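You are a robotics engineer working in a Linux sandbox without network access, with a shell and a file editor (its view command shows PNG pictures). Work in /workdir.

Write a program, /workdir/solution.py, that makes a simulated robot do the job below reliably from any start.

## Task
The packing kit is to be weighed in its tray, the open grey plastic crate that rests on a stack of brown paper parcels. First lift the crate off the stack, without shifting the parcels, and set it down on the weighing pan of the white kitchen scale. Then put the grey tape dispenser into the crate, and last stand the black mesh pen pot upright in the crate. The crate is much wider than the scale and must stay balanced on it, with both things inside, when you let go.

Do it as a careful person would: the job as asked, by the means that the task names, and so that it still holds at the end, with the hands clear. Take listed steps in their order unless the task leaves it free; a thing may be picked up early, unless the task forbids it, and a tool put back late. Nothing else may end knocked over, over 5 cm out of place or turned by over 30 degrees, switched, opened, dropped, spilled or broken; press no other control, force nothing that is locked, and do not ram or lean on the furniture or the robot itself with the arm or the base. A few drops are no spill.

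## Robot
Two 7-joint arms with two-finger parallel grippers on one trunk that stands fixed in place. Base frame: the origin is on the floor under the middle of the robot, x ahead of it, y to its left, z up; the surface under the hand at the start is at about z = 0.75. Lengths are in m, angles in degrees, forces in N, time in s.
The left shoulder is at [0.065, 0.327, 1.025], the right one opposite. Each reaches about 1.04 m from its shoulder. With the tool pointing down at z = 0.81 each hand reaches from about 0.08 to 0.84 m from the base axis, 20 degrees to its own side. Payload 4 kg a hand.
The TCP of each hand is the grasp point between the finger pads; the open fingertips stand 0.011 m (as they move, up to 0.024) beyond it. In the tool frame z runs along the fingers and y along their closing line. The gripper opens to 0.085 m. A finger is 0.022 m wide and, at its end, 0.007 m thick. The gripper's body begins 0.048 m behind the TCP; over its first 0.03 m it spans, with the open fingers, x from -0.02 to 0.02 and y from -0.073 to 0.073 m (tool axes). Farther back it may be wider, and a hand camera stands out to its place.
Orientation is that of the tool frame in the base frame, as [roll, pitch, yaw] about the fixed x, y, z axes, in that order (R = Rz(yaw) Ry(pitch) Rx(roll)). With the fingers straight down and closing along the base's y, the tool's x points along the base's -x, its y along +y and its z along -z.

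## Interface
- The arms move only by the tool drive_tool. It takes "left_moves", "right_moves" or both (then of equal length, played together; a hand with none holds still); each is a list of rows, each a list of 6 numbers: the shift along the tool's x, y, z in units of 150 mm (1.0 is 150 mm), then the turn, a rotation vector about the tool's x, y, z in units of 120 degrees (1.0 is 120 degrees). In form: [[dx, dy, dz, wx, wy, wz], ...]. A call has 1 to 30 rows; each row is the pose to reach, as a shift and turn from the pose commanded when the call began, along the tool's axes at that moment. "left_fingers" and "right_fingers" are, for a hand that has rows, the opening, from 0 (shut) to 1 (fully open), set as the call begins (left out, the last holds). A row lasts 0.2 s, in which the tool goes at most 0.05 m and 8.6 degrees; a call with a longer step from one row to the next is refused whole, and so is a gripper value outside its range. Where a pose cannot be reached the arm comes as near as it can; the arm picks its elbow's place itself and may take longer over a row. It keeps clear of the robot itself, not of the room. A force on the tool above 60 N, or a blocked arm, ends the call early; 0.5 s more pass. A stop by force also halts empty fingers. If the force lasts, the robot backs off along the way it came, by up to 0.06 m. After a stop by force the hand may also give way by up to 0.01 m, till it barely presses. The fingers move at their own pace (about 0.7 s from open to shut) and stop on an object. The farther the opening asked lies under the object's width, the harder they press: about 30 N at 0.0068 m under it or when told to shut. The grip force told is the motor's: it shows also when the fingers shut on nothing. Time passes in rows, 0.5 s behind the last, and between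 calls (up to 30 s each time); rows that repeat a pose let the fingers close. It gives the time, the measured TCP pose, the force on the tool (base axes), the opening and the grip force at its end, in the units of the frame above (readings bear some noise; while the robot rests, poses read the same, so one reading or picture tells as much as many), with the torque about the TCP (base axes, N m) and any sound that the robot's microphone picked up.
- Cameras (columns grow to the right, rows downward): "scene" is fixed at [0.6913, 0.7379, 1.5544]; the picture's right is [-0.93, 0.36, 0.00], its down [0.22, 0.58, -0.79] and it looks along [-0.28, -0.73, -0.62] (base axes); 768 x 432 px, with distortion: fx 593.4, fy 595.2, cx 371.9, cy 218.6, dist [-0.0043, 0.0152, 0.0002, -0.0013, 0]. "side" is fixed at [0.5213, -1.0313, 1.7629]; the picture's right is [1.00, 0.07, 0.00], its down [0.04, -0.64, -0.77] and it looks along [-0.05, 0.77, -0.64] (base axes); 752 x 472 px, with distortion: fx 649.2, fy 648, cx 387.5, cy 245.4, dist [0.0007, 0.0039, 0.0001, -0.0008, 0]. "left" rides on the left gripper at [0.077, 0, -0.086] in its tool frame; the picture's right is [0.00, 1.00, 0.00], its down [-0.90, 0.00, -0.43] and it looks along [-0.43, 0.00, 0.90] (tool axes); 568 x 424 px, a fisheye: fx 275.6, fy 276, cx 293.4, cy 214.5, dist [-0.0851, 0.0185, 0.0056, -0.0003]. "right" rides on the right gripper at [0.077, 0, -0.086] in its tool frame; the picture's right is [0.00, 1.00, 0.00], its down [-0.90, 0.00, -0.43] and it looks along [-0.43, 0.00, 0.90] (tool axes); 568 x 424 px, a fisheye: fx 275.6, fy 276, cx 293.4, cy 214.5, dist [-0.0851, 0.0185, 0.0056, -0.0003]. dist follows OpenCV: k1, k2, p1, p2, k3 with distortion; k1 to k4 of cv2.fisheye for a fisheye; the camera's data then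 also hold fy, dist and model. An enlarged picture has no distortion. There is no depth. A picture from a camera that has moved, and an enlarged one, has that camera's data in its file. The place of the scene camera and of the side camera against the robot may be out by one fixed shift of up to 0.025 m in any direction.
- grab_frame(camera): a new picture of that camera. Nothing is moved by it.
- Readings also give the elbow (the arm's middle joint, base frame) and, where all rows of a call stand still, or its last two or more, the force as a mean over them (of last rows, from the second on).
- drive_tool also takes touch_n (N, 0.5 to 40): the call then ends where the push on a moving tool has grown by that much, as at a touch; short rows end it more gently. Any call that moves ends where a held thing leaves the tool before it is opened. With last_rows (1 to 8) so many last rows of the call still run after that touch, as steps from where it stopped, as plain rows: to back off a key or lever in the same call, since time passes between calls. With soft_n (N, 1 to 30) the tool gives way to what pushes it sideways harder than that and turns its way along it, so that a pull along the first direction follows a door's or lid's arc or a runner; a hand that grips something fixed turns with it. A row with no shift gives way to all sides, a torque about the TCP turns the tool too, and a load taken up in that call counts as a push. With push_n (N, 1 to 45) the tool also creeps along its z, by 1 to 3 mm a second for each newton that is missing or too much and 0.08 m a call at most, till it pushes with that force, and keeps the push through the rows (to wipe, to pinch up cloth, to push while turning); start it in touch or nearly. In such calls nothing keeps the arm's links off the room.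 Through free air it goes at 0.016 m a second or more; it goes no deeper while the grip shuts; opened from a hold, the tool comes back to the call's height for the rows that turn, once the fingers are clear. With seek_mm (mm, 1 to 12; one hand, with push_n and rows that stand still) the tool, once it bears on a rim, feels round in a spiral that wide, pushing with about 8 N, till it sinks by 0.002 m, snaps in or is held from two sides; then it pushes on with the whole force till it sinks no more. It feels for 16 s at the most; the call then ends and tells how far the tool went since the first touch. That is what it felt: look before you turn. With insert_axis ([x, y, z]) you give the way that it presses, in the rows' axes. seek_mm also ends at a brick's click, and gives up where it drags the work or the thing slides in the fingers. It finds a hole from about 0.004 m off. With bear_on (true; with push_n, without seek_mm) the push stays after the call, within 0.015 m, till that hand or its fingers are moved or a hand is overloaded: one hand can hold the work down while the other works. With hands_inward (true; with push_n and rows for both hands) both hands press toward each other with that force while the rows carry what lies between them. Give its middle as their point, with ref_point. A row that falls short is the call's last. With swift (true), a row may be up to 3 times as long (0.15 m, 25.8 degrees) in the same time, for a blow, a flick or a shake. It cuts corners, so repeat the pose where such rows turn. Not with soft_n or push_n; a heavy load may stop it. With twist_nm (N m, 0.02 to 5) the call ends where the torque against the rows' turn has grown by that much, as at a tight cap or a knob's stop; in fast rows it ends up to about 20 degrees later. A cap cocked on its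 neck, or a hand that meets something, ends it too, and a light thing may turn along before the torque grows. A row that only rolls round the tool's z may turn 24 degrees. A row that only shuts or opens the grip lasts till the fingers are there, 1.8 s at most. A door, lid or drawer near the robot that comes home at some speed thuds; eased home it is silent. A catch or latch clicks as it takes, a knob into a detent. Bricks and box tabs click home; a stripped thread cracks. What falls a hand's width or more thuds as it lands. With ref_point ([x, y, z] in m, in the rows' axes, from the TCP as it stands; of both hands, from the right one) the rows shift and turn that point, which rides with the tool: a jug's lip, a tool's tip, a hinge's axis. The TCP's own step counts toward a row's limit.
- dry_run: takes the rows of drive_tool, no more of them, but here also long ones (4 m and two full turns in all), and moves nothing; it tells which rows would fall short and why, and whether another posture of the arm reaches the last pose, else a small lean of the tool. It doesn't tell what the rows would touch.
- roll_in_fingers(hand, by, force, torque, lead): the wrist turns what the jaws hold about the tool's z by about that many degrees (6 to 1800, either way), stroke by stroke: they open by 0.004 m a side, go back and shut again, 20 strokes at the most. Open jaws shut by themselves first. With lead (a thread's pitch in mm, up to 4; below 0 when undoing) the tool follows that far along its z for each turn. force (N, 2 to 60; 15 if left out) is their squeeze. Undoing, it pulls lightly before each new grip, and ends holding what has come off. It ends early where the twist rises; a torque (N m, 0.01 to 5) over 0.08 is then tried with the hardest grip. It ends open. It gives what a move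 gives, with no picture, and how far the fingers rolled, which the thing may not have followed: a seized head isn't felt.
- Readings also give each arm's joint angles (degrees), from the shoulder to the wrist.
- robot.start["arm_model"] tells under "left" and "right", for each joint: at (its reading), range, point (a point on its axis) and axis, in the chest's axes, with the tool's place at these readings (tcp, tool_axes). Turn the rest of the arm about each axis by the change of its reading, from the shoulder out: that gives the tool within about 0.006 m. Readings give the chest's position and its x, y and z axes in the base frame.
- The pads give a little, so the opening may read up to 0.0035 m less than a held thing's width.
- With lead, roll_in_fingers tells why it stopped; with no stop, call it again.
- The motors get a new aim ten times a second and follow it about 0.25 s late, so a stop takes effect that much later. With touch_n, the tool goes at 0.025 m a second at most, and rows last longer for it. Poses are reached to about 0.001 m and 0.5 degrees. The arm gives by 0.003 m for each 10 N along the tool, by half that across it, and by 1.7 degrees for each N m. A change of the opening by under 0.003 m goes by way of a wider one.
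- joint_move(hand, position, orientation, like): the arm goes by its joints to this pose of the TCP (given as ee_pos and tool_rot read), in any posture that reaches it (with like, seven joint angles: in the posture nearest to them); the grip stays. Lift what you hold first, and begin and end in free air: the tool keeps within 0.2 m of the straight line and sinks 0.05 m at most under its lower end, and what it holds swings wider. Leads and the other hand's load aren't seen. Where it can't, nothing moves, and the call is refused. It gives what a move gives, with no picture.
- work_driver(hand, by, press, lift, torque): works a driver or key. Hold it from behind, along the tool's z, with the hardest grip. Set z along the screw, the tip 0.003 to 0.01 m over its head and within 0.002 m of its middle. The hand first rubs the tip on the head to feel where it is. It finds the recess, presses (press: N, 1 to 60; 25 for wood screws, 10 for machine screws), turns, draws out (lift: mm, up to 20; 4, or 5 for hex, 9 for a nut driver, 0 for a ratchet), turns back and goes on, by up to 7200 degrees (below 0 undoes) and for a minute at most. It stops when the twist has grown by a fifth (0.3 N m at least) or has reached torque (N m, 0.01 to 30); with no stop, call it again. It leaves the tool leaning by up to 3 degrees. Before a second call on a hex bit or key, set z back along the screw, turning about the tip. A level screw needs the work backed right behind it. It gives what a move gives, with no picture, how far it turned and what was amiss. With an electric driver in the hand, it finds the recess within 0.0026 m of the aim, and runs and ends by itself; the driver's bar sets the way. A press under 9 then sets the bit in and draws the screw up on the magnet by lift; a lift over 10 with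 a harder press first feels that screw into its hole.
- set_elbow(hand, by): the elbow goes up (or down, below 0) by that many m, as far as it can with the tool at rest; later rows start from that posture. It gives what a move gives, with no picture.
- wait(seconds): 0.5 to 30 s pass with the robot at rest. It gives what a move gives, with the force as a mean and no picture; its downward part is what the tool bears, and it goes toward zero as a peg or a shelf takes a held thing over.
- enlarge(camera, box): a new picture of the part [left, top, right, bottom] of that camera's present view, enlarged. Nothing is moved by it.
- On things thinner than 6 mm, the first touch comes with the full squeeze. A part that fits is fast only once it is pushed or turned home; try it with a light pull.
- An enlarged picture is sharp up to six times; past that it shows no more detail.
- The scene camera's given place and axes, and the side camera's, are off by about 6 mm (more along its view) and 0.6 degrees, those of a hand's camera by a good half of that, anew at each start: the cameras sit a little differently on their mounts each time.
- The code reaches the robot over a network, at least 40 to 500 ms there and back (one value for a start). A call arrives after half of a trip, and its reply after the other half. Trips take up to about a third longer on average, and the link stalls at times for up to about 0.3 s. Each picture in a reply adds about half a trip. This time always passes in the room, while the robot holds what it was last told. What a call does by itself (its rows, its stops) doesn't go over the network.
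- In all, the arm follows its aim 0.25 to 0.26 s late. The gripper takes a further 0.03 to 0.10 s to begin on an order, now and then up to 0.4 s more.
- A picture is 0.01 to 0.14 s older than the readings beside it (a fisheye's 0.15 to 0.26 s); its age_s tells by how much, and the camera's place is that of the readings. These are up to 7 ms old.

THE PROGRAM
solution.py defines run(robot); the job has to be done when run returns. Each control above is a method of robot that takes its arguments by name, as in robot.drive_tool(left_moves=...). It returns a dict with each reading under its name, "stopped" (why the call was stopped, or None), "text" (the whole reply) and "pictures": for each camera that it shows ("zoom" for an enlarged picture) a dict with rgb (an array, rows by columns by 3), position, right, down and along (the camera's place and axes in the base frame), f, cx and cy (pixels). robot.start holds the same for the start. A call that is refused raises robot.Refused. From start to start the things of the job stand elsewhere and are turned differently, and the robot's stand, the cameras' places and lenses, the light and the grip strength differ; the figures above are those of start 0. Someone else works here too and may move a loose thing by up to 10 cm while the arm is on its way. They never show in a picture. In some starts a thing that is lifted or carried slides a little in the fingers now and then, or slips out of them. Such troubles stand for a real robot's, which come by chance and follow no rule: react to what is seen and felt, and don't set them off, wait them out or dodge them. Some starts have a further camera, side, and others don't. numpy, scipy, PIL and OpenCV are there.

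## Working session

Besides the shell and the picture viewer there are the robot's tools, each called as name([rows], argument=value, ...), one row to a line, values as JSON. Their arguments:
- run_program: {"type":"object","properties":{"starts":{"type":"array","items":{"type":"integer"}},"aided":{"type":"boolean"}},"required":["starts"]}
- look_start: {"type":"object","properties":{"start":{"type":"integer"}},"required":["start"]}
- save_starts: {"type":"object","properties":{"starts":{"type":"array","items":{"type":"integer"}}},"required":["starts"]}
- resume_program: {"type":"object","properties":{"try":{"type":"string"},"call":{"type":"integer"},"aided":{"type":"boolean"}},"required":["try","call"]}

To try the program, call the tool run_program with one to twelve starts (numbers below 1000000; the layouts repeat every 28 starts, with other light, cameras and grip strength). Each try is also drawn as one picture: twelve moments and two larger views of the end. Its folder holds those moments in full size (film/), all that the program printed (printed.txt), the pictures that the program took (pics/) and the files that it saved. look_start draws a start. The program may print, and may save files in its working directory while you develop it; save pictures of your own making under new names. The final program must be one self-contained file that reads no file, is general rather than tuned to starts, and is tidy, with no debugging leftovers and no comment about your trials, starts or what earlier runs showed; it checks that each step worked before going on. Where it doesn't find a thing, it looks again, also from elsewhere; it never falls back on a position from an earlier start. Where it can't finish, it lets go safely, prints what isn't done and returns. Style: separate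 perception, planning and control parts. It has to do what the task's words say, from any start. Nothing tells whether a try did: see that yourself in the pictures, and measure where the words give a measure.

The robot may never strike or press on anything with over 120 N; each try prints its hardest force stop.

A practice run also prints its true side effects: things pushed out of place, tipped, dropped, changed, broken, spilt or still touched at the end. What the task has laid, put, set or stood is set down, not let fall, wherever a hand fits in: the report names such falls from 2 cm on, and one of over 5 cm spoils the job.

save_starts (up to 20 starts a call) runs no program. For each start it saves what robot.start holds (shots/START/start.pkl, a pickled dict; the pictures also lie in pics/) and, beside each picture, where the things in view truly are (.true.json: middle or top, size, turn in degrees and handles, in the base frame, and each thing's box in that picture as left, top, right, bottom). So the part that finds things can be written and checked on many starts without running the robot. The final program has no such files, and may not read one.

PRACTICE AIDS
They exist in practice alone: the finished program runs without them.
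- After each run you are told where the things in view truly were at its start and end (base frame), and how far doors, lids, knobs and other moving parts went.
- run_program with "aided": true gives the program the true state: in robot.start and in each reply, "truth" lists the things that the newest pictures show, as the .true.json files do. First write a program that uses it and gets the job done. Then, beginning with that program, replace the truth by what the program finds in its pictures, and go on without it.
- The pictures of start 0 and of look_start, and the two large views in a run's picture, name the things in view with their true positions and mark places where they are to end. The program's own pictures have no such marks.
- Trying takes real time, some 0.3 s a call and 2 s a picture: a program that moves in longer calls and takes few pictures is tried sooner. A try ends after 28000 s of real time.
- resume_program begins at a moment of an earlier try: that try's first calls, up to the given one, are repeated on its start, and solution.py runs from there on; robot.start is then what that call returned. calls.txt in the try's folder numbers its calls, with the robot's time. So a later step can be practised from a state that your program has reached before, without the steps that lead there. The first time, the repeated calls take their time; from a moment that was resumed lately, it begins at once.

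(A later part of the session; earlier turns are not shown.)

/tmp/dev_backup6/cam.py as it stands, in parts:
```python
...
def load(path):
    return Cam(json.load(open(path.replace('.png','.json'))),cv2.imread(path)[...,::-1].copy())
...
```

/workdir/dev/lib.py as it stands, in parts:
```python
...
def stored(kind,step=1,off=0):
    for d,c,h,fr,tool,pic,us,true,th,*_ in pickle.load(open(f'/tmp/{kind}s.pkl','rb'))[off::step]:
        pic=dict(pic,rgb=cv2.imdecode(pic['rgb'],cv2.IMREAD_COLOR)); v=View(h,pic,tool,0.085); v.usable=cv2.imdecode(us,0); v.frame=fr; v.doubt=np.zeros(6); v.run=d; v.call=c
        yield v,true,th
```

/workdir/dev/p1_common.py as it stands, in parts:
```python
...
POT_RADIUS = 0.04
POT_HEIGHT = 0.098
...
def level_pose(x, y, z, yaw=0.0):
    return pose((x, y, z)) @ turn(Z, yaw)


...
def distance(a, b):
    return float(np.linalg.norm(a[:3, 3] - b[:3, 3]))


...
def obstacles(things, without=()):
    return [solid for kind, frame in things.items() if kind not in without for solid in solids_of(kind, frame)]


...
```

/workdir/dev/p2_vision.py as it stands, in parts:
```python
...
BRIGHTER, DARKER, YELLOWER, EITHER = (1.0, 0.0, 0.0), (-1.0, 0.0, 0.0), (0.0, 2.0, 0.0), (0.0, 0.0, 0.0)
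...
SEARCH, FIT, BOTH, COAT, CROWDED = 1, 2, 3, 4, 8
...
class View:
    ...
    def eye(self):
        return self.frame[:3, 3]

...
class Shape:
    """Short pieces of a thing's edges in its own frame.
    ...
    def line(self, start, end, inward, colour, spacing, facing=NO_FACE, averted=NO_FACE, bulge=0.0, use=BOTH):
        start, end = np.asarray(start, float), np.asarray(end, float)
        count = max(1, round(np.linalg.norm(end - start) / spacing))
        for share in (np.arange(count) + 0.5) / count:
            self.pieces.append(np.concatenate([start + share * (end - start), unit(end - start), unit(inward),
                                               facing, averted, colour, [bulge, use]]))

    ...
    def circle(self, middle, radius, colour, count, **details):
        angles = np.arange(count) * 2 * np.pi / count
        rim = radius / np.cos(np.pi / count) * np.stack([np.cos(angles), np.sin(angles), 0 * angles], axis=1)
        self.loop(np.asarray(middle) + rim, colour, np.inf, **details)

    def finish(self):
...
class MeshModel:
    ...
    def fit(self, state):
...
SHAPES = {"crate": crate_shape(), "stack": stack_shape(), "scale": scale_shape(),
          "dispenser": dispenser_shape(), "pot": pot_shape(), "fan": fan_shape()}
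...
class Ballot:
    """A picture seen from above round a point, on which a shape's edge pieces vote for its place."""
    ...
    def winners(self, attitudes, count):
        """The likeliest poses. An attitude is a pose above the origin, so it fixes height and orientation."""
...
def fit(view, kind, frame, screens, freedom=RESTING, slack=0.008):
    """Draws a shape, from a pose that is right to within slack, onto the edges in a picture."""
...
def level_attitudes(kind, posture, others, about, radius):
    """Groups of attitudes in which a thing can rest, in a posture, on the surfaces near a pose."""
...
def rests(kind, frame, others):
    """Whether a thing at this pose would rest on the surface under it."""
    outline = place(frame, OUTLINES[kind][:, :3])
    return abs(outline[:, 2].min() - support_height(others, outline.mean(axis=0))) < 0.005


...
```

```bash
cd /workdir/dev; cat p3_planning.py
```

```text
# ======================================================================================
# Planning: goals, grasps, spots, lookouts and routes
# ======================================================================================

DOWN = turn(Y, 180)                                         # the tool pointing down, closing along y
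BACK_OFF = pose((0.0, 0.0, -0.075))                         # from a grasp to where the hand waits and looks
WALL_BACK_OFF = pose((0.0, 0.0, -0.05))                     # the same for the crate's walls

# Steps from row to row (m).
FREE, LADEN, CAREFUL, GUARDED, CREEPING = 0.035, 0.025, 0.012, 0.005, 0.002
AMPLE_GAP = 0.025


def clearance(frames, balls, solids):
    """For each frame, the least gap between the balls that ride on it and the solids."""
    points = place(frames, balls[:, :3])
    return np.min([(solid.gap(points) - balls[:, 3]).min(axis=-1) for solid in solids], axis=0)


def keeps_off(leg, end, balls, solids):
    """Whether the hand and its load each stay clear of every solid on a leg, or as clear as at that leg's end."""
    parts = [part for part in (balls[balls[:, 3] > 0.0], balls[balls[:, 3] == 0.0]) if len(part)]
    return all(clearance(leg, part, [solid]).min() >= min(clearance(end, part, [solid]), 0.008) - 0.002
               for part in parts for solid in [*solids, TABLE])


def crowding(gaps, least, ample):
    """A cost that is nothing for an ample gap and endless for one below the least."""
    return np.where(gaps < least, np.inf, 4.0 * (np.maximum(ample - gaps, 0.0) / (ample - least)) ** 2)


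def button_gap(scale, crates):
    """How far the scale's button stays outside the crate's underside."""
    inner = np.einsum("...i,...ij->...j", place(scale, BUTTON_MIDDLE) - crates[..., :3, 3], crates[..., :3, :2])
    return (np.abs(inner) - CRATE_SIZE[:2] / 2).max(axis=-1) - BUTTON_RADIUS


def crate_is_on_pan(things):
    if "crate" not in things or "scale" not in things:
        return False
    crate, scale = things["crate"], things["scale"]
    offset = np.abs(local(scale, crate[:3, 3]) - PAN_MIDDLE)
    return bool(tilt_of(crate) < LEVEL_WITHIN and offset[2] < 0.008 and np.all(offset[:2] < PAN_SIZE / 2 - 0.005)
                and button_gap(scale, crate) > -BUTTON_RADIUS)


def is_in_crate(things, kind):
    outline = local(things["crate"], place(things[kind], OUTLINES[kind][:, :3]))
    return np.all(np.abs(outline[:, :2]) < CRATE_SIZE[:2] / 2) and abs(outline[:, 2].min() - CRATE_FLOOR) < 0.012


def plan_berth(things):
    """The crate's pose nearest the pan's middle that leaves the button and the parcels untouched, or None."""
    scale = things["scale"]
    ticks = np.arange(-0.06, 0.061, 0.002)
    offsets = np.array([(x, y, 0.0) for x in ticks for y in ticks if np.hypot(x, y) < 0.065])
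    yaws = np.arange(-25.0, 25.1)
    square_on = 180.0 * round(yaw_of(things["crate"]) / 180.0)
    berths = arrayed([turn(Z, square_on + yaw) for yaw in yaws], place(scale, PAN_MIDDLE + offsets))
    costs = (np.linalg.norm(offsets, axis=1) + 0.00005 * np.abs(yaws)[:, None]).ravel()
    order = np.argsort(costs)
    order = order[button_gap(scale, berths[order]) >= 0.006]
    fixtures = obstacles(things, without=("crate", "scale", *LOOSE))
    for batch in np.array_split(order, len(order) // 500 + 1):
        free = batch[clearance(berths[batch], OUTLINES["crate"], fixtures) >= 0.009]
        if len(free):
            return berths[free[0]]
    return None


def place_on_parcels(things):
    """The crate's pose in the middle of the stack's top and square with it."""
    stack = things["stack"]
    half_turns = round(wrap(yaw_of(things["crate"]) - yaw_of(stack)) / 180.0)
    return stack @ pose(STACK_SIZE * Z) @ turn(Z, 180.0 * half_turns)


def rim_grasp(azimuth, radius, height, lean):
    """The tool pinching a rim, leaning along it; at a steep lean, only with the ends of its fingers."""
    crossing = pose((-0.009 * np.sin(np.radians(lean)), radius, height))
    return turn(Z, azimuth) @ crossing @ turn(Y, -lean) @ DOWN @ pose((0.004 if abs(lean) <= 45 else -0.011) * Z)


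def girth_grasps():
    """The tool with the lying pot's whole width between its fingers, and the palm clear of it."""
    grasps = np.array([pose(height * Z) @ turn(Z, azimuth) @ turn(Y, 90 + lean) @ pose(-0.005 * Z)
                       for azimuth in range(-36, 37, 12) for height in (0.015, 0.03, 0.05, 0.07, 0.085)
                       for lean in range(-45, 61, 15)])
    return grasps[clearance(grasps, hand_balls(FULL_OPENING), solids_of("pot", np.eye(4))) > 0.002]


def both_ways(grasps):
    return np.array([grasp @ turn(Z, roll) for grasp in grasps for roll in (0, 180)])


@dataclass
class Hold:
    """A way of holding a thing."""
    kind: str
    grasps: np.ndarray      # tool poses in the thing's frame
    opening: float          # of the fingers on the way in
    widths: tuple           # the openings that show a proper hold
    touch: float            # N that tell a hand that the thing meets its support
    leeway: float           # how much higher than planned that may happen
    back_off: np.ndarray    # from the grasp to where the hand waits and looks


BY_THE_WALLS = Hold("crate", both_ways([rim_grasp(azimuth, (CRATE_SIZE[1] - CRATE_WALL) / 2, CRATE_SIZE[2], lean)
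                                        for azimuth in (0, 180) for lean in range(-30, 31, 10)]),
                    opening=0.034, widths=(0.005, 0.022), touch=4.0, leeway=0.008, back_off=WALL_BACK_OFF)
BY_THE_BODY = Hold("dispenser", both_ways([pose(0.031 * Z) @ DOWN]),
                   opening=FULL_OPENING, widths=(0.045, 0.078), touch=4.0, leeway=0.025, back_off=BACK_OFF)
FROM_ITS_SIDE = replace(BY_THE_BODY, grasps=both_ways([pose((0.012, -0.009 * side, 0.036)) @ turn(X, 90 * side) @ DOWN
                                                       for side in (-1, 1)]))
# If the dispenser slides down between the fingers, they may catch its roll; it then hangs this much lower.
BY_THE_ROLL, ROLL_SLIDE = replace(BY_THE_BODY, widths=(0.012, 0.026)), 0.044
BY_THE_RIM = Hold("pot", both_ways([rim_grasp(azimuth, POT_RADIUS - 0.002, POT_HEIGHT, lean)
                                    for lean in range(-60, 61, 15)
                                    for azimuth in range(0, 360, 30 if abs(lean) < 45 else 15)]),
                  opening=0.040, widths=(0.002, 0.020), touch=2.5, leeway=0.025, back_off=BACK_OFF)
BY_THE_GIRTH = Hold("pot", both_ways(girth_grasps()),
                    opening=FULL_OPENING, widths=(0.068, 0.083), touch=2.5, leeway=0.025, back_off=BACK_OFF)


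class Arm:
    """What one arm can reach, and the ways that its hand can take."""

    def __init__(self, hand, start):
        model = start["arm_model"][hand]
        joints = np.array(model["point"])
        self.hand, self.side = hand, 1 if hand == "left" else -1
        self.shoulder = joints[1] + start["chest position"]
        self.wrist_back = np.linalg.norm(model["tcp"] - joints[5])
        self.upper_arm, self.forearm = np.linalg.norm(joints[[3, 5]] - joints[[1, 3]], axis=1)
        self.span = self.upper_arm + self.forearm - 0.02
        self.rest = level_pose(0.36, self.side * 0.60, 1.13, self.side * 45) @ DOWN

    def _wrists(self, tools):
        return tools[..., :3, 3] - self.wrist_back * tools[..., :3, 2] - self.shoulder

    def _angles(self, tools):
        """The tool's lean (a rotation vector), its heading, and the wrist's twist that this takes."""
        pointing, wrists = tools[..., :3, 2], self._wrists(tools)
        lean = unit(np.cross(-Z, pointing)) * np.degrees(np.arccos(np.clip(-pointing[..., 2:], -1.0, 1.0)))
        forward = Rotation.from_rotvec(-lean, degrees=True).apply(-tools[..., :3, 0])
        azimuth = np.degrees(np.arctan2(wrists[..., 1], wrists[..., 0]))
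        twist = (self.side * (np.degrees(np.arctan2(forward[..., 1], forward[..., 0])) - azimuth) + 60.0) % 360.0 - 60.0
        return lean, azimuth + self.side * twist, twist

    def heading(self, tools):
        return self._angles(tools)[1]

    def usual_joints(self, tool):
        """Joint angles from which the arm is free to move on: with the elbow up and a little outward."""
        _, heading, twist = self._angles(tool)
        return np.array([twist - self.side * heading - 30.0, 20.0, -30.0, 80.0, 10.0, 90.0,
                         np.clip(175.0 - twist, -150.0, 150.0)])

    def _bend(self, tools):
        """The angle between the tool and the forearm, with the elbow at its highest."""
        wrists = self._wrists(tools)
        reach, outward = np.linalg.norm(wrists, axis=-1, keepdims=True), unit(wrists)
        along = np.clip((self.forearm ** 2 + reach ** 2 - self.upper_arm ** 2) / (2 * self.forearm * reach), -1.0, 1.0)
        forearms = along * outward - np.sqrt(1.0 - along ** 2) * unit(Z - outward[..., 2:] * outward)
        return np.degrees(np.arccos(np.clip(np.sum(forearms * tools[..., :3, 2], axis=-1), -1.0, 1.0)))

    def strain(self, tools):
        """A cost that grows toward the arm's limits and is endless beyond them."""
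        lean, _, twist = self._angles(tools)
        lean, reach = np.linalg.norm(lean, axis=-1), np.linalg.norm(self._wrists(tools), axis=-1)
        return (crowding(self.span - reach, 0.0, 0.06) + crowding(reach, 0.26, 0.34) + (lean / 35.0) ** 2
                + crowding(np.minimum(twist + 45.0, 290.0 - twist), 0.0, 60.0) + np.where(lean > 65.0, np.inf, 0.0)
                + crowding(110.0 - self._bend(tools), 0.0, 12.0))

    def line(self, start, goal, step):
        """The poses, row by row, from one tool pose to another, turning the way that the wrist can."""
        leans, headings, _ = self._angles(np.array([start, goal]))
        turning = np.linalg.norm(leans[1] - leans[0]) + abs(headings[1] - headings[0])
        count = int(np.ceil(max(distance(start, goal) / step, turning / min(7.0, 250.0 * step + 1.0), 1.0)))
        shares = np.arange(1, count + 1)[:, None] / count
        path = np.tile(np.eye(4), (count, 1, 1))
        path[:, :3, 3] = start[:3, 3] + shares * (goal[:3, 3] - start[:3, 3])
        swing = Rotation.from_rotvec(leans[0] + shares * (leans[1] - leans[0]), degrees=True)
        spin = Rotation.from_rotvec((headings[0] + shares * (headings[1] - headings[0])) * Z, degrees=True)
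        path[:, :3, :3] = (swing * spin).as_matrix() @ DOWN[:3, :3]
        return path

    def _raised(self, tool, height, back):
        """The tool at a height at least, drawn toward the shoulder as far as asked or needed."""
        tool = shifted(tool, max(height - tool[2, 3], 0.0) * Z)
        wrist = self._wrists(tool)
        room = np.sqrt(max((self.span - 0.002) ** 2 - wrist[2] ** 2, 0.0))
        return shifted(tool, -max(np.linalg.norm(wrist[:2]) - room, back) * unit(wrist * (1, 1, 0)))

    def route(self, start, goal, balls, solids, step, clutter=CLUTTER, snug=AMPLE_GAP, bows=(0.0,)):
        """The lowest and straightest free way up, across and down for the balls that ride on the tool, or None.

        The way across may curve aside by one of the bows. It keeps an ample gap; next to a start that is
        closer to something, down to a snug one.
        """
        def is_free(tools):
            wanted = 0.7 * first_gap + 0.3 * np.linalg.norm(tools[:, :2, 3] - start[:2, 3], axis=1)
            return (clearance(tools, balls, [TABLE, clutter]).min() >= AMPLE_GAP
                    and np.all(clearance(tools, balls, solids) >= np.clip(wanted, snug, AMPLE_GAP)))

        @lru_cache(None)
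        def turning_point(end, height, back):
            foot = (start, goal)[end]
            tool = self._raised(foot, height, back)
            free = is_free(tool[None]) and keeps_off(self.line(foot, tool, CAREFUL), foot, balls, solids)
            return tool if free else None

        first_gap = clearance(start, balls, solids)
        heights, backs = np.arange(min(start[2, 3], goal[2, 3]), 1.3, 0.015), (0.0, 0.06, 0.15)
        ways = sorted(product(heights, bows, backs, backs), key=lambda way: np.abs(way) @ (1.0, 0.5, 0.5, 0.5))
        for height, bow, *back in ways:
            over_start, over_goal = (turning_point(end, height, back[end]) for end in (0, 1))
            if over_start is None or over_goal is None:
                continue
            across = self.line(over_start, over_goal, step)
            aside = bow * unit(np.cross(Z, (over_goal - over_start)[:3, 3]))
            across[:, :3, 3] += np.outer(np.sin(np.linspace(0.0, np.pi, len(across) + 1)[1:]), aside)
            if not is_free(across) or np.isinf(self.strain(across)).any():
                continue
            up, down = self.line(start, over_start, 0.6 * step), self.line(over_goal, goal, CAREFUL)
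            return np.concatenate([up, [over_start], across, [over_goal], down])
        return None

    def lookouts(self, tool, target, solids, screens, eyes_used):
        """Tool poses from which the camera sees round a point, the best first and none like an earlier one."""
        sideways = unit(np.cross(target - self.shoulder, Z))
        sights = [far * unit((aside, 0.0, 1.0)) for far in (0.30, 0.36, 0.42) for aside in (-0.22, -0.7)]
        tools = np.array([pose(target) @ turn(sideways, lean) @ turn(Z, heading) @ DOWN @ pose(-CAMERA_PLACE - sight)
                          for lean, heading, sight in product((0, 15, 30), range(0, 360, 30), sights)])
        tools = tools[np.isfinite(self.strain(tools))]
        eyes = place(tools, CAMERA_PLACE[None])[:, 0]
        points = patch_around(target)
        hidden = [np.any([screen.hides(points, eye) for screen in [*screens, TABLE]], axis=0).mean() for eye in eyes]
        gaps = clearance(tools, hand_balls(FULL_OPENING), [*solids, CLUTTER])
        # With the upper arm upright, the first and the third joint wind up against each other.
        off_upright = np.linalg.norm(self._wrists(tools) - self.upper_arm * Z, axis=1) - self.forearm
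        costs = (self.strain(tools) + crowding(gaps, 0.03, 0.06) + crowding(off_upright, 0.0, 0.06)
                 + 6.0 * np.array(hidden) + np.linalg.norm(tools[:, :3, 3] - tool[:3, 3], axis=1) / 0.3
                 + np.abs(self.heading(tools) - self.heading(tool)) / 150.0 + 6.0 * (1.0 - unit(eyes - target)[:, 2]))
        for eye in eyes_used:
            costs += 6.0 * np.exp(-(np.linalg.norm(eyes - eye, axis=1) / 0.08) ** 2)
        return tools[ranked(costs)]

    def grasp_costs(self, tools, opening, solids):
        """What speaks against having the hand at each of these poses, and backing off from it."""
        costs = np.maximum(self.strain(tools), self.strain(shifted(tools, 0.15 * Z)).clip(max=6.0))
        costs[np.isinf(self.strain(tools @ BACK_OFF))] = np.inf
        usable, balls = np.isfinite(costs), hand_balls(opening)
        if usable.any():
            gaps = np.min([clearance(tools[usable] @ part_way(np.eye(4), BACK_OFF, share), balls, solids)
                           for share in np.linspace(0.0, 1.0, 4)], axis=0)
            costs[usable] += crowding(gaps, 0.005, 0.03)
            costs[usable] += crowding(clearance(tools[usable], balls, [TABLE]), 0.003, 0.004)
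        return costs


def ranked(costs):
    """The indices of the finite costs, the least first."""
    order = np.argsort(costs)
    return order[np.isfinite(costs[order])]


def arrayed(attitudes, points):
    """Every attitude at every point."""
    frames = np.repeat(np.asarray(attitudes), len(points), axis=0)
    frames[:, :3, 3] += np.tile(points, (len(attitudes), 1))
    return frames


def wall_grasps(arm, crate, berth):
    """The grasps on the crate's wall at this arm's side that serve for the whole way, the best first."""
    grasps = BY_THE_WALLS.grasps
    grasps = grasps[arm.side * ((crate @ grasps)[:, 1, 3] - crate[1, 3]) > 0]
    stations = (crate @ grasps @ WALL_BACK_OFF, lifted(berth) @ grasps)
    costs = sum(arm.strain(tools) + np.abs(arm.heading(tools)) / 20.0 for tools in stations)
    return grasps[ranked(costs)]


def part_way(start, goal, share):
    turning = Rotation.from_matrix(goal[:3, :3] @ start[:3, :3].T).as_rotvec()
    return nudged(start, share * np.concatenate([goal[:3, 3] - start[:3, 3], turning]))


def thing_line(start, goal, step):
    """A carried thing's poses, row by row, from one pose to another."""
    count = int((distance(start, goal) + 0.0035 * angle_between(start, goal)) / step) + 1
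    return np.array([part_way(start, goal, row / count) for row in range(1, count + 1)])


def lifted(crate):
    """The crate level, clear of the parcels and no lower than any part of its underside is now."""
    highest = crate[2, 3] + np.abs(crate[2, :2]) @ CRATE_SIZE[:2] / 2
    return level_pose(*crate[:2, 3], max(highest, TABLE_Z + STACK_SIZE[2] + 0.03), yaw_of(crate))


def footprint(berth):
    """The room that the crate takes up in its berth, down to the table."""
    return block(berth, CRATE_SIZE + 0.1 * Z, -0.05 * Z)


def pick_options(arms, things, hold):
    """Each (cost, arm, grasp) by which a loose thing can be taken where it is, the best first."""
    solids, options = obstacles(things, without=(hold.kind,)), []
    for arm in arms:
        costs = arm.grasp_costs(things[hold.kind] @ hold.grasps, hold.opening, solids)
        options += [(costs[index], arm, hold.grasps[index]) for index in ranked(costs)]
    return sorted(options, key=lambda option: option[0])


def is_in_the_way(arms, things, kind, berth):
    """Whether a loose thing lies in the crate's berth, or so near that it couldn't be taken from there."""
    def trouble(crate):
        return min((cost for hold, _ in ways_to_move(things, kind)
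                    for cost, _, _ in pick_options(arms, {**things, "crate": crate}, hold)), default=np.inf)

    if is_in_crate(things, kind):
        return False
    return (clearance(things[kind], OUTLINES[kind], [footprint(berth)]) < 0.02
            or trouble(berth) > max(trouble(things["crate"]) + 1.0, 5.0))


def ways_to_move(things, kind):
    """Each hold for a loose thing, with the posture in which to set it down. What lies is stood up if it can be."""
    upright, nearest = np.eye(4), max(postures(kind), key=lambda posture: posture[2, :3] @ things[kind][2, :3])
    if is_upright(nearest):
        return [(BY_THE_RIM if kind == "pot" else BY_THE_BODY, upright)]
    if kind == "pot":
        return [(BY_THE_RIM, upright), (BY_THE_GIRTH, upright), (BY_THE_GIRTH, nearest), (BY_THE_RIM, nearest)]
    # With a finger under its base, the dispenser is set on that base's edge, from which it settles upright.
    return [(FROM_ITS_SIDE, rolled(40.0 * nearest[2, 1])), (FROM_ITS_SIDE, nearest)]


def setting_attitudes(kind, posture):
    return [turn(Z, yaw) @ posture for yaw in range(0, 360, 15 if kind == "dispenser" else 30)]


def best_spots(frames, costs):
    order = ranked(costs)[:900]
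    return frames[order], costs[order]


def spots_in_crate(things, kind):
    """Places on the crate's floor with their costs: best over the pan, each thing toward its own end.

    A thing that has fallen in there isn't put back where it landed.
    """
    crate = things["crate"]
    wanted = place(things["scale"], PAN_MIDDLE) + {"dispenser": -0.04, "pot": 0.06}[kind] * Y
    floor = list(product(np.arange(-0.105, 0.11, 0.015), np.arange(-0.135, 0.14, 0.015), [CRATE_FLOOR]))
    frames = arrayed(setting_attitudes(kind, np.eye(4)), place(crate, floor))
    around = solids_of("crate", crate)[1:] + obstacles(things, without=(kind, "crate", "scale"))
    off, moved = (np.linalg.norm((middles_of(kind, frames) - point)[:, :2], axis=1)
                  for point in (wanted, middles_of(kind, things[kind])))
    return best_spots(frames, off / 0.03 + 5.0 * (moved < 0.055)
                      + crowding(clearance(frames, OUTLINES[kind], around), 0.012, 0.03))


def spots_on_table(things, kind, posture, berth, bare, within):
    """Places on the bare table near a thing and out of the crate's way, with their costs."""
    here, points = middles_of(kind, things[kind]), bare.points(0.05)
    points = points[np.linalg.norm((points - here)[:, :2], axis=1) < within]
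    frames = arrayed(setting_attitudes(kind, posture), points[::len(points) // 600 + 1])
    room = bare.room_at(place(frames, OUTLINES[kind][:, :3])).min(axis=1)
    frames, room = frames[room > 0.012], room[room > 0.012]
    gaps = clearance(frames, OUTLINES[kind], [*obstacles(things, without=(kind,)), footprint(berth)])
    return frames, crowding(room, 0.012, 0.03) + crowding(gaps, 0.035, 0.06)


def spots_on_parcels(things, kind, posture):
    """Places round the middle of the stack's top, with their costs, which are endless while something is there."""
    top = list(product((-0.04, 0.0, 0.04), (-0.09, -0.03, 0.03), [STACK_SIZE[2]]))
    frames = arrayed(setting_attitudes(kind, posture), place(things["stack"], top))
    return frames, crowding(clearance(frames, OUTLINES[kind], obstacles(things, without=(kind, "stack"))), 0.02, 0.03)


def spots_aside(arms, things, kind, posture, berth, bare, within):
    """Places where a thing can wait for its turn or for a new grasp, with their costs."""
    def trouble(hold, lean):
        leans = np.degrees(np.arccos(np.clip(-(posture @ hold.grasps)[:, 2, 2], -1.0, 1.0)))
        return np.min([arm.grasp_costs(frames @ grasp, hold.opening, around)
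                       for arm in arms for grasp in hold.grasps[np.abs(leans - lean) < 1.0]], axis=0)

    frames, costs = map(np.concatenate, zip(spots_on_table(things, kind, posture, berth, bare, within),
                                            spots_on_parcels(things, kind, posture)))
    costs += np.linalg.norm(middles_of(kind, frames) - middles_of(kind, things[kind]), axis=1) / 0.1
    if kind == "pot" and is_lying(posture):
        # Best where its rim can be pinched next; else where it can be turned round from above.
        around = [*obstacles(things, without=(kind,)), footprint(berth)]
        costs += np.minimum(trouble(BY_THE_RIM, 45.0), 15.0 + trouble(BY_THE_GIRTH, 0.0))
    return best_spots(frames, costs)


@dataclass
class Transfer:
    """A way for one hand to move a loose thing."""
    arm: Arm
    hold: Hold
    grasp: np.ndarray    # the tool in the thing's frame
    spot: np.ndarray     # where the thing is to rest
    cost: float


def laden_way(arm, hold, grasp, start, spot, solids, clutter):
    """The tool's way with a loose thing to just over a spot, or over the rim if that is in the crate; or None."""
    balls = np.vstack([hand_balls(hold.opening), np.pad(local(grasp, OUTLINES[hold.kind][:, :3]), ((0, 0), (0, 1)))])
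    into_crate = 0.01 < place(spot, OUTLINES[hold.kind][:, :3])[:, 2].min() - TABLE_Z < 0.06
    height, bows = (0.125, (0.0,)) if into_crate else (0.03, (0.0, -0.035, 0.035))
    # Where there is no way straight up, the hand first backs out as it came in.
    for backed_out in (start, start @ hold.back_off):
        first = arm.line(start, backed_out, CAREFUL)
        if keeps_off(first, start, balls, solids):
            way = arm.route(backed_out, shifted(spot, height * Z) @ grasp, balls, solids, LADEN, clutter, 0.006, bows)
            if way is not None:
                return np.concatenate([first, way])
    return None


def plan_transfers(arms, tools, scene, hold, spots, tried, kept_free=()):
    """Ways to take a loose thing to one of the spots: the best first, low ones and untried ones by choice."""
    (frames, spot_costs), frame = spots, scene.things[hold.kind]
    solids, plans = scene.solids(without=(hold.kind,)), []
    for pick_cost, arm, grasp in pick_options(arms, scene.things, hold)[:30] if len(frames) else []:
        taking, setting = arm.heading(frame @ grasp), arm.heading(frames @ grasp)
        costs = (pick_cost + spot_costs + arm.grasp_costs(frames @ grasp, hold.opening, [*solids, *kept_free])
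                 + np.abs(setting - taking) / 120.0 + abs(taking - arm.heading(tools[arm.hand])) / 240.0
                 + 2.0 * sum(angle_between(frame @ grasp, tool) < 25.0 for tool in tried))
        # Of each turning, only the best spot counts.
        order = ranked(costs)
        order = order[np.sort(np.unique(np.round(setting[order]), return_index=True)[1])]
        plans += [Transfer(arm, hold, grasp, frames[index], costs[index]) for index in order[:6]]
    plans = sorted(plans, key=lambda plan: plan.cost)[:14]
    for plan in plans:
        way = laden_way(plan.arm, hold, plan.grasp, frame @ plan.grasp, plan.spot, solids, scene.clutter)
        plan.cost += np.inf if way is None else (way @ np.linalg.inv(plan.grasp))[:, 2, 3].max() / 0.03
    return [plans[index] for index in ranked(np.array([plan.cost for plan in plans]))]


def patch_around(point):
    """Points on a level square round one that is to be looked at."""
    ticks = np.linspace(-0.08, 0.08, 5)
    return point + np.array([(x, y, 0.0) for x in ticks for y in ticks])


def times_visited(point, visited):
    return sum(np.linalg.norm(point[:2] - earlier[:2]) < 0.05 for earlier in visited)


def next_place_to_search(views, solids, near, visited=()):
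    """The place on the table that the views have shown least, the nearer to a point the better."""
    def promise(point):
        patch = patch_around(point)
        unseen = np.all([solid.gap(patch) > 0.03 for solid in [*solids, TABLE]], axis=0).astype(float)
        for view in views:
            unseen[view.sees(patch, solids) & (np.linalg.norm(patch - view.eye, axis=1) < 0.5)] *= 0.2
        return unseen.mean() * 0.3 ** times_visited(point, visited) / (0.3 + np.linalg.norm(point[:2] - near[:2]))

    return max((np.array([x, y, TABLE_Z + 0.05]) for x in (0.35, 0.55, 0.75) for y in np.arange(-0.6, 0.61, 0.15)),
               key=promise)
```

```bash
cd /workdir/dev; cp -r /workdir/dev /tmp/dev_backup7; cat /tmp/v.py; echo ------; cat t_false.py; echo -----; cat t_pot.py; echo ----; cat lib.py; cat build.sh; cat replay.py
```

```text
import sys; sys.path.insert(0,'/workdir/dev')
from lib import *
sh=SHAPES['pot']; R=[]; P=[]
for v,f,th in stored('pot'):
    scr=obstacles(th); s=fit(v,'pot',f,scr)
    if s.matches is None or distance(s.frame,f)>0.006: R.append((0,0,0,0)); continue
    e=local(s.frame,v.eye); ang=np.degrees(np.arctan2(np.hypot(*e[:2]),e[2]-0.05)); D=np.linalg.norm(e)
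    R.append((s.score,ang,D,f[2,3]))
    m=match_edges(v,sh,s.frame,max(0.002*276/D,2.0),scr); idx=np.flatnonzero(sh.fitted&sh.visible(v,s.frame,scr))
    b=m.weights*np.exp(-0.5*(m.errors(s.frame)/(1.3*max(0.276/D,1)))**2)
    p=sh.points[idx]; ray=p-e; z=np.where(p[:,2]>0.05,0.004,0.094); hit=p+ray*((z-p[:,2])/ray[:,2])[:,None]
    for i,bb,h in zip(idx,b,hit): P.append((i%6,bb,(np.hypot(*h[:2])-0.04)*1000,D,np.degrees(np.arcsin(np.dot(unit(e-sh.points[i]),sh.facing[i])))))
R=np.array(R); P=np.array(P); print(len(R),(R[:,0]==0).sum())
for a0,a1 in ((0,8),(8,14),(14,22),(22,35),(35,80)):
    for d0,d1 in ((0.1,0.3),(0.3,0.7)):
        k=(R[:,1]>=a0)&(R[:,1]<a1)&(R[:,2]>=d0)&(R[:,2]<d1)
        if k.sum(): print(a0,a1,d0,k.sum(),np.percentile(R[k,0],(0,10,50)).round(2))
bins=[-40,-15,-8,-4,0,4,8,15,30,300]
print('by where the sight line crosses the other ring (mm outside it)',bins)
for t in range(6): print(t,[f'{P[k,1].mean():.2f}({k.sum()})' if k.sum() else '-' for k in [(P[:,0]==t)&(P[:,2]>=a)&(P[:,2]<b)&(P[:,3]>0.3) for a,b in zip(bins,bins[1:])]])
bins=[0,4,8,12,18,25,40,90]; print('by grazing angle',bins)
for t in range(6): print(t,[f'{P[k,1].mean():.2f}({k.sum()})' if k.sum() else '-' for k in [(P[:,0]==t)&(P[:,4]>=a)&(P[:,4]<b)&(P[:,3]>0.3) for a,b in zip(bins,bins[1:])]])
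------
exec(open('/workdir/dev/lib.py').read())
kind=sys.argv[1]; name={'pot':'pen pot','dispenser':'tape dispenser'}[kind]; out=[]
for spec in sys.argv[2:]:
    d,a,b,step=spec.split(':'); c=None; n=0
    for v in run_views(d,upto=int(b)):
        if name in v.truth: c=v.truth[name]
        if v.call<int(a): continue
        n+=1
        if n%int(step): continue
        T={**truth(int(d.split('start')[1])),**v.known}; T.pop(kind,None)
        S=[s for s in sightings_near(v,kind,T,level_pose(*(v.eye+0.15*v.frame[:3,2])),0.5,True) if s.seen>=shape_of(kind,s.frame).least and np.linalg.norm(middles_of(kind,s.frame)-c['centre'])>0.09]
        if S:
            s=max(S,key=lambda s:s.score); im=crop(v,kind,shifted(s.frame,0*Z),250,span=0.12); cv2.putText(im,f"{d[9:]}/{v.call} {s.score:.2f}/{s.seen:.2f} t{tilt_of(s.frame):.0f}",(4,14),0,0.5,(255,0,0),2); out.append((s.score,im))
out.sort(key=lambda x:-x[0]); print([round(float(s),2) for s,_ in out])
cv2.imwrite(f'/workdir/dev/f_{kind}.png',tile([im for _,im in out[:6]],6))
-----
exec(open('/workdir/dev/lib.py').read())
cv2.setNumThreads(1)
def build(P):
    shape = Shape(period=0, yaw_step=8, reach=0.003, bar=0.55, least=0.2)
    for angle in np.radians(np.arange(0, 360, 10)):
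        out = np.array([np.cos(angle), np.sin(angle), 0.0])
        for radius, z, inward, faces in ((P['ro'], P['top'], -out - Z, {"averted": out}), (P['ro2'], P['low'], Z - out, {"facing": out}),
            (P['ri'], P['top2'], out - Z, {"facing": out}), (P['ri2'], P['low2'], out + Z, {"averted": out}),
            (P['rb'], P['zb'], Z - out, {"facing": out}), (P['rb2'], P['zb2'], -out - Z, {"averted": out})):
            middle, half = radius * out + z * Z, 0.002 * np.cross(Z, out)
            shape.line(middle - half, middle + half, inward, DARKER, np.inf, **faces)
    return shape.finish()
S=[s for s in samples('pot',0.5,per=9) if not(s[0].run=='009_start4' and s[1][0,3]<0.55)]; print(len(S))
P=dict(ro=.040,ro2=.040,ri=.0375,ri2=.0375,top=.098,top2=.098,low=.09,low2=.09,rb=.040,zb=.001,rb2=.040,zb2=.008)
P=tune('pot',build,P,S,(0.001,0.0005),pull=0.01)
----
import sys,pickle,json,glob,time
exec(''.join(open(f'/workdir/dev/{n}.py').read() for n in ('p1_common','p2_vision','p3_planning','p4_control','p5_job','rec')))
def truth(i):
    T={}
    for j in (i%28,i%28+28):
      for f in glob.glob(f'/workdir/shots/{j}/pics/*.true.json'):
        for t in json.load(open(f))['things']: T.setdefault(t['name'],t)
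    pan=T['kitchen scale pan']['top']; c=T['delivery crate']['centre']
    return {'crate':level_pose(c[0],c[1],0.86),'stack':level_pose(c[0],c[1],0.75),'scale':level_pose(pan[0]-0.018,pan[1],0.75),
      'dispenser':level_pose(*T['tape dispenser']['centre'][:2],0.75,T['tape dispenser']['yaw']),'pot':level_pose(*T['pen pot']['centre'][:2],0.75),'fan':level_pose(pan[0]+0.367,pan[1]+0.01,0.75)}
def tool_of(s,h): return pose(s[h+'_ee_pos'],Rotation.from_euler('xyz',s[h+'_tool_rot'],degrees=True).as_matrix())
def start_view(s,c): return View(c,s['pictures'][c],tool_of(s,c),s[c+'_width'])
def draw(view,sights,k=1,mask=False):
    im=cv2.resize(view.picture['rgb'][...,::-1].copy(),None,fx=k,fy=k,interpolation=cv2.INTER_CUBIC)
    if mask:
        m=cv2.resize(view.usable,None,fx=k,fy=k,interpolation=cv2.INTER_NEAREST); im[m==0,2]=np.minimum(255,im[m==0,2].astype(int)+70)
    for s in sights:
        m=s and s.matches
        if m is None or m.view is not view: continue
        e=m.errors(s.frame); px=view.project(place(s.frame,m.points)); tol=1.3*max(1,0.0008*276/distance(view.frame,s.frame))
        for p,w,er in zip(px,m.weights,e):
            cv2.circle(im,tuple(np.round((p+0.5)*k-0.5).astype(int)),1,(0,255,0) if w>0.5 and abs(er)<tol else (255,0,255),-1)
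    return im
def views_of(d,upto=10**6):
    V=[]; last=None
    for n,(name,a,rep) in enumerate(records(d,upto)):
        if not isinstance(rep,dict): continue
        if 'left_ee_pos' in rep: last=rep
        if name in('start','grab_frame'):
            for h,p in rep['pictures'].items():
                v=View(h,p,tool_of(last,h),last[h+'_width']); v.call=n; v.truth={t['name']:t for t in rep.get('truth') or []}; V.append(v)
    return V
def tile(ims,cols):
    ims=list(ims)+[np.zeros_like(ims[0])]*(-len(ims)%cols)
    return np.vstack([np.hstack(ims[i:i+cols]) for i in range(0,len(ims),cols)])
def err(f,t): d=(f-t)[:3,3]*1000; return f"{d[0]:.0f},{d[1]:.0f},{wrap(yaw_of(f)-yaw_of(t)):.0f}"

import re
def true_frames(t):
    out={}
    if 'delivery crate' in t: c=t['delivery crate']; out['crate']=level_pose(*c['centre'][:2],c['centre'][2]-0.06,c['yaw']+90)
    if 'kitchen scale pan' in t: p=t['kitchen scale pan']['top']; out['scale']=level_pose(p[0]-0.018,p[1],0.75)
    if 'tape dispenser' in t and not t['tape dispenser']['tilt']: c=t['tape dispenser']; out['dispenser']=level_pose(*c['centre'][:2],c['centre'][2]-0.036,c['yaw'])
    if 'pen pot' in t and not t['pen pot']['tilt']: c=t['pen pot']; out['pot']=level_pose(*c['centre'][:2],c['centre'][2]-0.049)
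    return out
def run_views(d,calibrated=True,upto=10**6):
    d='/workdir/runs/'+d; V=views_of(d,upto)
    line=[l for l in open(d+'/log.txt') if 'MOUNTS' in l][0]; M=eval(line[line.index('{'):])
    known={}
    for v in V:
        t,r=M[v.hand]; v.mount=pose(np.array(t)/1000,Rotation.from_rotvec(r,degrees=True).as_matrix())
        if calibrated: v.frame=v.stated@v.mount; v.doubt=np.zeros(6)
        v.true=true_frames(v.truth); known.update(v.true); v.known=dict(known)
    return V
def overlay(view,kind,frame,k=2,screens=(),which='fitted'):
    im=cv2.resize(view.picture['rgb'][...,::-1].copy(),None,fx=k,fy=k,interpolation=cv2.INTER_CUBIC)
    im=(255*(im/255.)**0.7).astype(np.uint8)
    sh=SHAPES[kind]; vis=sh.visible(view,frame,list(screens))&getattr(sh,which)
    for p in view.project(place(frame,sh.silhouette(local(frame,view.eye))[0][vis])): cv2.circle(im,tuple(np.round((p+0.5)*k-0.5).astype(int)),1,(0,0,255),-1)
    return im

def crop(view,kind,frame,size=300,dots=True,screens=(),which='fitted',span=0.11):
    """A rectified close view, centred on the thing."""
    mid=place(frame,[(0,0,0.04)])[0]; z=unit(mid-view.eye); x=unit(np.cross(view.frame[:3,1],z)); y=np.cross(z,x)
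    t=np.linspace(-span,span,size); P=mid+t[None,:,None]*x+t[:,None,None]*y
    im=cv2.remap(view.picture['rgb'][...,::-1].copy(),view.project(P).astype(np.float32),None,cv2.INTER_CUBIC)
    im=(255*(im/255.)**0.7).astype(np.uint8)
    if dots:
        sh=shape_of(kind,frame); vis=sh.visible(view,frame,list(screens))&getattr(sh,which)
        pts=sh.silhouette(local(frame,view.eye))[0]
        d=place(frame,pts[vis])-view.eye; D=np.linalg.norm(mid-view.eye); uv=np.stack([d@x,d@y],1)/(d@z)[:,None]*D
        for p in (uv+span)/(2*span)*(size-1): cv2.circle(im,tuple(np.round(p).astype(int)),1,(0,0,255),-1)
    return im
RUNS=[p.split('/')[-2] for p in sorted(glob.glob('/workdir/runs/*/log.txt')) if 'TRUE' in open(p).read()]

def samples(kind,far=0.5,runs=None,per=9):
    """(view, true pose, screens) with the thing well in view."""
    out=[]
    for d in runs or RUNS:
        seen=[]; n=0
        for v in run_views(d):
            f=v.true.get(kind)
            if f is None or distance(v.frame,f)>far: continue
            if kind=='crate' and (v.truth['delivery crate']['tilt'] or min(abs(f[2,3]-0.86),abs(f[2,3]-0.768))>0.002): continue
            scr=obstacles(v.known,without=(kind,))
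            if v.sees(place(f,SHAPES[kind].points),scr).mean()<(0.35 if kind=='crate' else 0.6): continue
            rel=local(f,v.eye)
            if any(np.linalg.norm(rel-r)<0.03 and distance(f,g)<0.03 for r,g in seen): continue
            seen.append((rel,f)); v.run=d; out.append((v,f,scr)); n+=1
            if n>=per: break
    return out
def tune(kind,build,P,S,steps,rounds=3,pull=0.03,only=None):
    def value(P):
        SHAPES[kind]=build(P); tot=[]
        for v,f,scr in S:
            s=fit(v,kind,f,scr,slack=0.003); tot.append(s.score-pull*min(distance(s.frame,f)/0.001,5))
        return np.mean(tot)
    best=value(P); print('start',round(best,4))
    for step in steps:
        for k in only or P:
            for sg in (1,-1):
                moved=False
                while True:
                    Q=dict(P); Q[k]+=sg*step; q=value(Q)
                    if q<=best+1e-4: break
                    P,best,moved=Q,q,True
                if moved: break
        print(step,round(best,4),{k:round(x,4) for k,x in P.items()},flush=True)
    value(P); return P

def with_closeups(d,V):
    by={v.call:v for v in V}; last=None
    for n,(name,a,rep) in enumerate(records('/workdir/runs/'+d,max(by)+10)):
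        if name=='grab_frame': last=by.get(n)
        if name=='enlarge' and last is not None and isinstance(rep,dict): last.closeups.append(Closeup(last,rep['pictures']['zoom']))
    return V

def stored(kind,step=1,off=0):
    for d,c,h,fr,tool,pic,us,true,th,*_ in pickle.load(open(f'/tmp/{kind}s.pkl','rb'))[off::step]:
        pic=dict(pic,rgb=cv2.imdecode(pic['rgb'],cv2.IMREAD_COLOR)); v=View(h,pic,tool,0.085); v.usable=cv2.imdecode(us,0); v.frame=fr; v.doubt=np.zeros(6); v.run=d; v.call=c
        yield v,true,th
#!/bin/bash
# usage: build.sh final|dev|<exp file>
cd /workdir/dev
case $1 in
 final) cat p1_common.py p2_vision.py p3_planning.py p4_control.py p5_job.py > ../solution.py;;
 dev) cat p1_common.py p2_vision.py p3_planning.py p4_control.py p5_job.py hook.py > ../solution.py;;
 *) cat p1_common.py p4_control.py $1 hook.py > ../solution.py;;
esac
python3 -c "import ast;ast.parse(open('/workdir/solution.py').read())" && wc -l ../solution.py
"""replay.py RUN : feeds the recorded replies to the present code; reports the first differing call and peak memory."""
import resource,os
from lib import *
class Diverged(BaseException): pass
class Replay:
    class Refused(Exception): pass
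    def __init__(s,d):
        s.f=open(d+'/record.pkl','rb'); s.n=0; s.peak=0; s.start=s._next()[2]
    def _next(s):
        try: name,a,rep=pickle.load(s.f)
        except EOFError: raise Diverged('end of record')
        if isinstance(rep,dict):
            for p in (rep.get('pictures') or {}).values(): p['rgb']=cv2.imdecode(p['rgb'],cv2.IMREAD_COLOR)
        return name,a,rep
    def __getattr__(s,name):
        def call(**a):
            s.n+=1; n,b,rep=s._next(); m=resource.getrusage(resource.RUSAGE_SELF).ru_maxrss/1024
            if m>s.peak+25 and '-v' in sys.argv: print('  call',s.n,name,round(m),'MB',round(time.process_time()),'s'); s.peak=m
            if n!=name or set(a)!=set(b): raise Diverged(f'call {s.n}: {name} {list(a)} was {n} {list(b)}')
            for k in a:
                if 'moves' in k and np.abs(np.array(a[k])[-1]-np.array(b[k])[-1]).max()>0.04: raise Diverged(f'call {s.n}: {name} {k} {np.round(a[k][-1],2)} was {np.round(b[k][-1],2)}')
            if isinstance(rep,str): raise s.Refused(rep)
            return rep
        return call
r=Replay('/workdir/runs/'+sys.argv[1])
try:
    job=Job(r); job.work(); job.withdraw(); print('undone',job.undone())
except Diverged as e: print("DIVERGED",e,{k:v[:3,3].round(4).tolist() for k,v in job.things.items()})
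print(sys.argv[1],'calls',r.n,'peak',round(resource.getrusage(resource.RUSAGE_SELF).ru_maxrss/1024),'MB cpu',round(time.process_time()))
```

```bash
cd /workdir/dev; cat > /tmp/w.py <<'EOF'
import sys; sys.path.insert(0,'/workdir/dev')
from lib import *
import lib
cv2.setNumThreads(1)
def build(a,b,c=0.0):
    shape = Shape(span=0, yaw_step=8, reach=0.003, bar=0.62, least=0.2)
    for angle in np.radians(np.arange(0, 360, 10)):
        out = np.array([np.cos(angle), np.sin(angle), 0.0])
        half = 0.002 * np.cross(Z, out)
        for radius, z, inward, face in ((0.0403, 0.097, -out - Z, -out), (0.0408, 0.091, Z - out, out-a*Z),
                                        (0.0380, 0.095, out - Z, out-a*Z), (0.0383, 0.090, out + Z, -out-b*Z),
                                        (0.0400, 0.000, Z - out, out-c*Z), (0.0400, 0.009, -out - Z, -out)):
            edge = radius * out + z * Z
            shape.line(edge - half, edge + half, inward, DARKER, np.inf, facing=face, use=FIT)
    shape.circle((0.0, 0.0, POT_HEIGHT - 0.004), POT_RADIUS + 0.0026, DARKER, 32, use=SEARCH)
    shape.circle((0.0, 0.0, POT_HEIGHT - 0.004), POT_RADIUS - 0.0045, BRIGHTER, 24, use=SEARCH)
    shape.circle((0.0, 0.0, 0.006), POT_RADIUS + 0.0023, DARKER, 28, use=SEARCH)
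    return shape.finish()
V={k:build(*k) for k in [(0,0),(0.15,0.0),(0.15,0.1),(0.25,0.1),(0.32,0.14),(0.32,0.0)]}
T={k:[] for k in V}; F={k:[] for k in V}
t0=time.time()
for n,(v,f,th) in enumerate(stored('pot',2,int(sys.argv[1]))):
    scr=obstacles(th)
    SHAPES['pot']=V[(0,0)]
    about=level_pose(*(v.eye+0.15*v.frame[:3,2]))
    ballot=Ballot(v,SHAPES['pot'],about[:3,3],0.5,scr); starts=[]
    for group in level_attitudes('pot',np.eye(4),th,about,0.5):
        starts+=list(islice((s for s in ballot.winners(group,40) if rests('pot',s,th)),4))
    for k,sh in V.items():
        SHAPES['pot']=sh
        S=[fit(v,'pot',s,scr) for s in starts]
        good=[s for s in S if distance(s.frame,f)<0.008]; bad=[s for s in S if distance(s.frame,f)>0.03 and s.seen>=0.2]
        g=max(good,key=lambda s:s.merit,default=None)
        T[k].append((g.score,g.seen,distance(g.frame,f)) if g else (0,0,np.nan)); F[k].append(max([s.score for s in bad],default=0))
print(len(T[(0,0)]),time.time()-t0)
for k in V:
    t=np.array(T[k]); f=np.array(F[k])
    print(k,'found',((t[:,0]>=0.62)&(t[:,1]>=0.2)).mean().round(3),'nostart',(t[:,0]==0).sum(),'pct',np.percentile(t[t[:,0]>0,0],(1,5,10,50)).round(2),'seen',np.percentile(t[t[:,0]>0,1],(1,5,50)).round(2),'err',np.nanpercentile(t[:,2]*1000,(50,95)).round(1),'false',np.sort(f)[::-1][:5].round(2))
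EOF
(timeout 550 python3 /tmp/w.py 0 > /tmp/w0.txt 2>&1 &  timeout 550 python3 /tmp/w.py 1 > /tmp/w1.txt 2>&1; wait); cat /tmp/w0.txt /tmp/w1.txt
```

```text
(no output)
```

```bash
cd /workdir/dev; python3 - <<'EOF'
import pickle
L=pickle.load(open('/tmp/pots.pkl','rb')); print(len(L))
EOF
sed -i "s/stored('pot',2,/stored('pot',4,/" /tmp/w.py
(nohup python3 /tmp/w.py 0 > /tmp/w0.txt 2>&1 &) ; (nohup python3 /tmp/w.py 1 > /tmp/w1.txt 2>&1 &) ; sleep 500; cat /tmp/w0.txt /tmp/w1.txt
```

```text
479
120 347.1077778339386
(0, 0) found 0.925 nostart 0 pct [0.52 0.62 0.64 0.74] seen [0.23 0.25 0.33] err [1.1 2.6] false [0.62 0.47 0.47 0.44 0.43]
(0.15, 0.0) found 0.967 nostart 0 pct [0.58 0.63 0.66 0.77] seen [0.22 0.24 0.3 ] err [1.1 2.7] false [0.49 0.48 0.44 0.44 0.42]
(0.15, 0.1) found 0.975 nostart 0 pct [0.62 0.65 0.66 0.78] seen [0.21 0.23 0.3 ] err [1.1 2.7] false [0.49 0.48 0.44 0.44 0.43]
(0.25, 0.1) found 0.975 nostart 0 pct [0.62 0.66 0.68 0.79] seen [0.21 0.23 0.3 ] err [1.1 2.7] false [0.49 0.47 0.44 0.44 0.44]
(0.32, 0.14) found 0.983 nostart 0 pct [0.63 0.66 0.68 0.79] seen [0.21 0.22 0.29] err [1.1 2.7] false [0.48 0.48 0.45 0.45 0.45]
(0.32, 0.0) found 0.975 nostart 0 pct [0.58 0.65 0.67 0.78] seen [0.21 0.23 0.3 ] err [1.1 2.7] false [0.48 0.47 0.45 0.45 0.44]
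120 343.91442680358887
(0, 0) found 0.808 nostart 0 pct [0.5  0.54 0.58 0.74] seen [0.22 0.24 0.32] err [1.3 2.9] false [0.57 0.49 0.47 0.45 0.45]
(0.15, 0.0) found 0.892 nostart 0 pct [0.5  0.57 0.61 0.76] seen [0.21 0.22 0.3 ] err [1.4 3. ] false [0.57 0.5  0.48 0.45 0.45]
(0.15, 0.1) found 0.9 nostart 0 pct [0.53 0.6  0.64 0.78] seen [0.19 0.22 0.3 ] err [1.4 3. ] false [0.57 0.5  0.47 0.45 0.44]
(0.25, 0.1) found 0.883 nostart 0 pct [0.57 0.61 0.63 0.79] seen [0.19 0.21 0.29] err [1.4 3. ] false [0.58 0.5  0.47 0.45 0.44]
(0.32, 0.14) found 0.908 nostart 0 pct [0.58 0.61 0.63 0.8 ] seen [0.19 0.21 0.29] err [1.4 3.1] false [0.58 0.49 0.47 0.46 0.45]
(0.32, 0.0) found 0.875 nostart 0 pct [0.5  0.58 0.62 0.78] seen [0.21 0.22 0.3 ] err [1.3 3. ] false [0.58 0.49 0.48 0.45 0.45]
```

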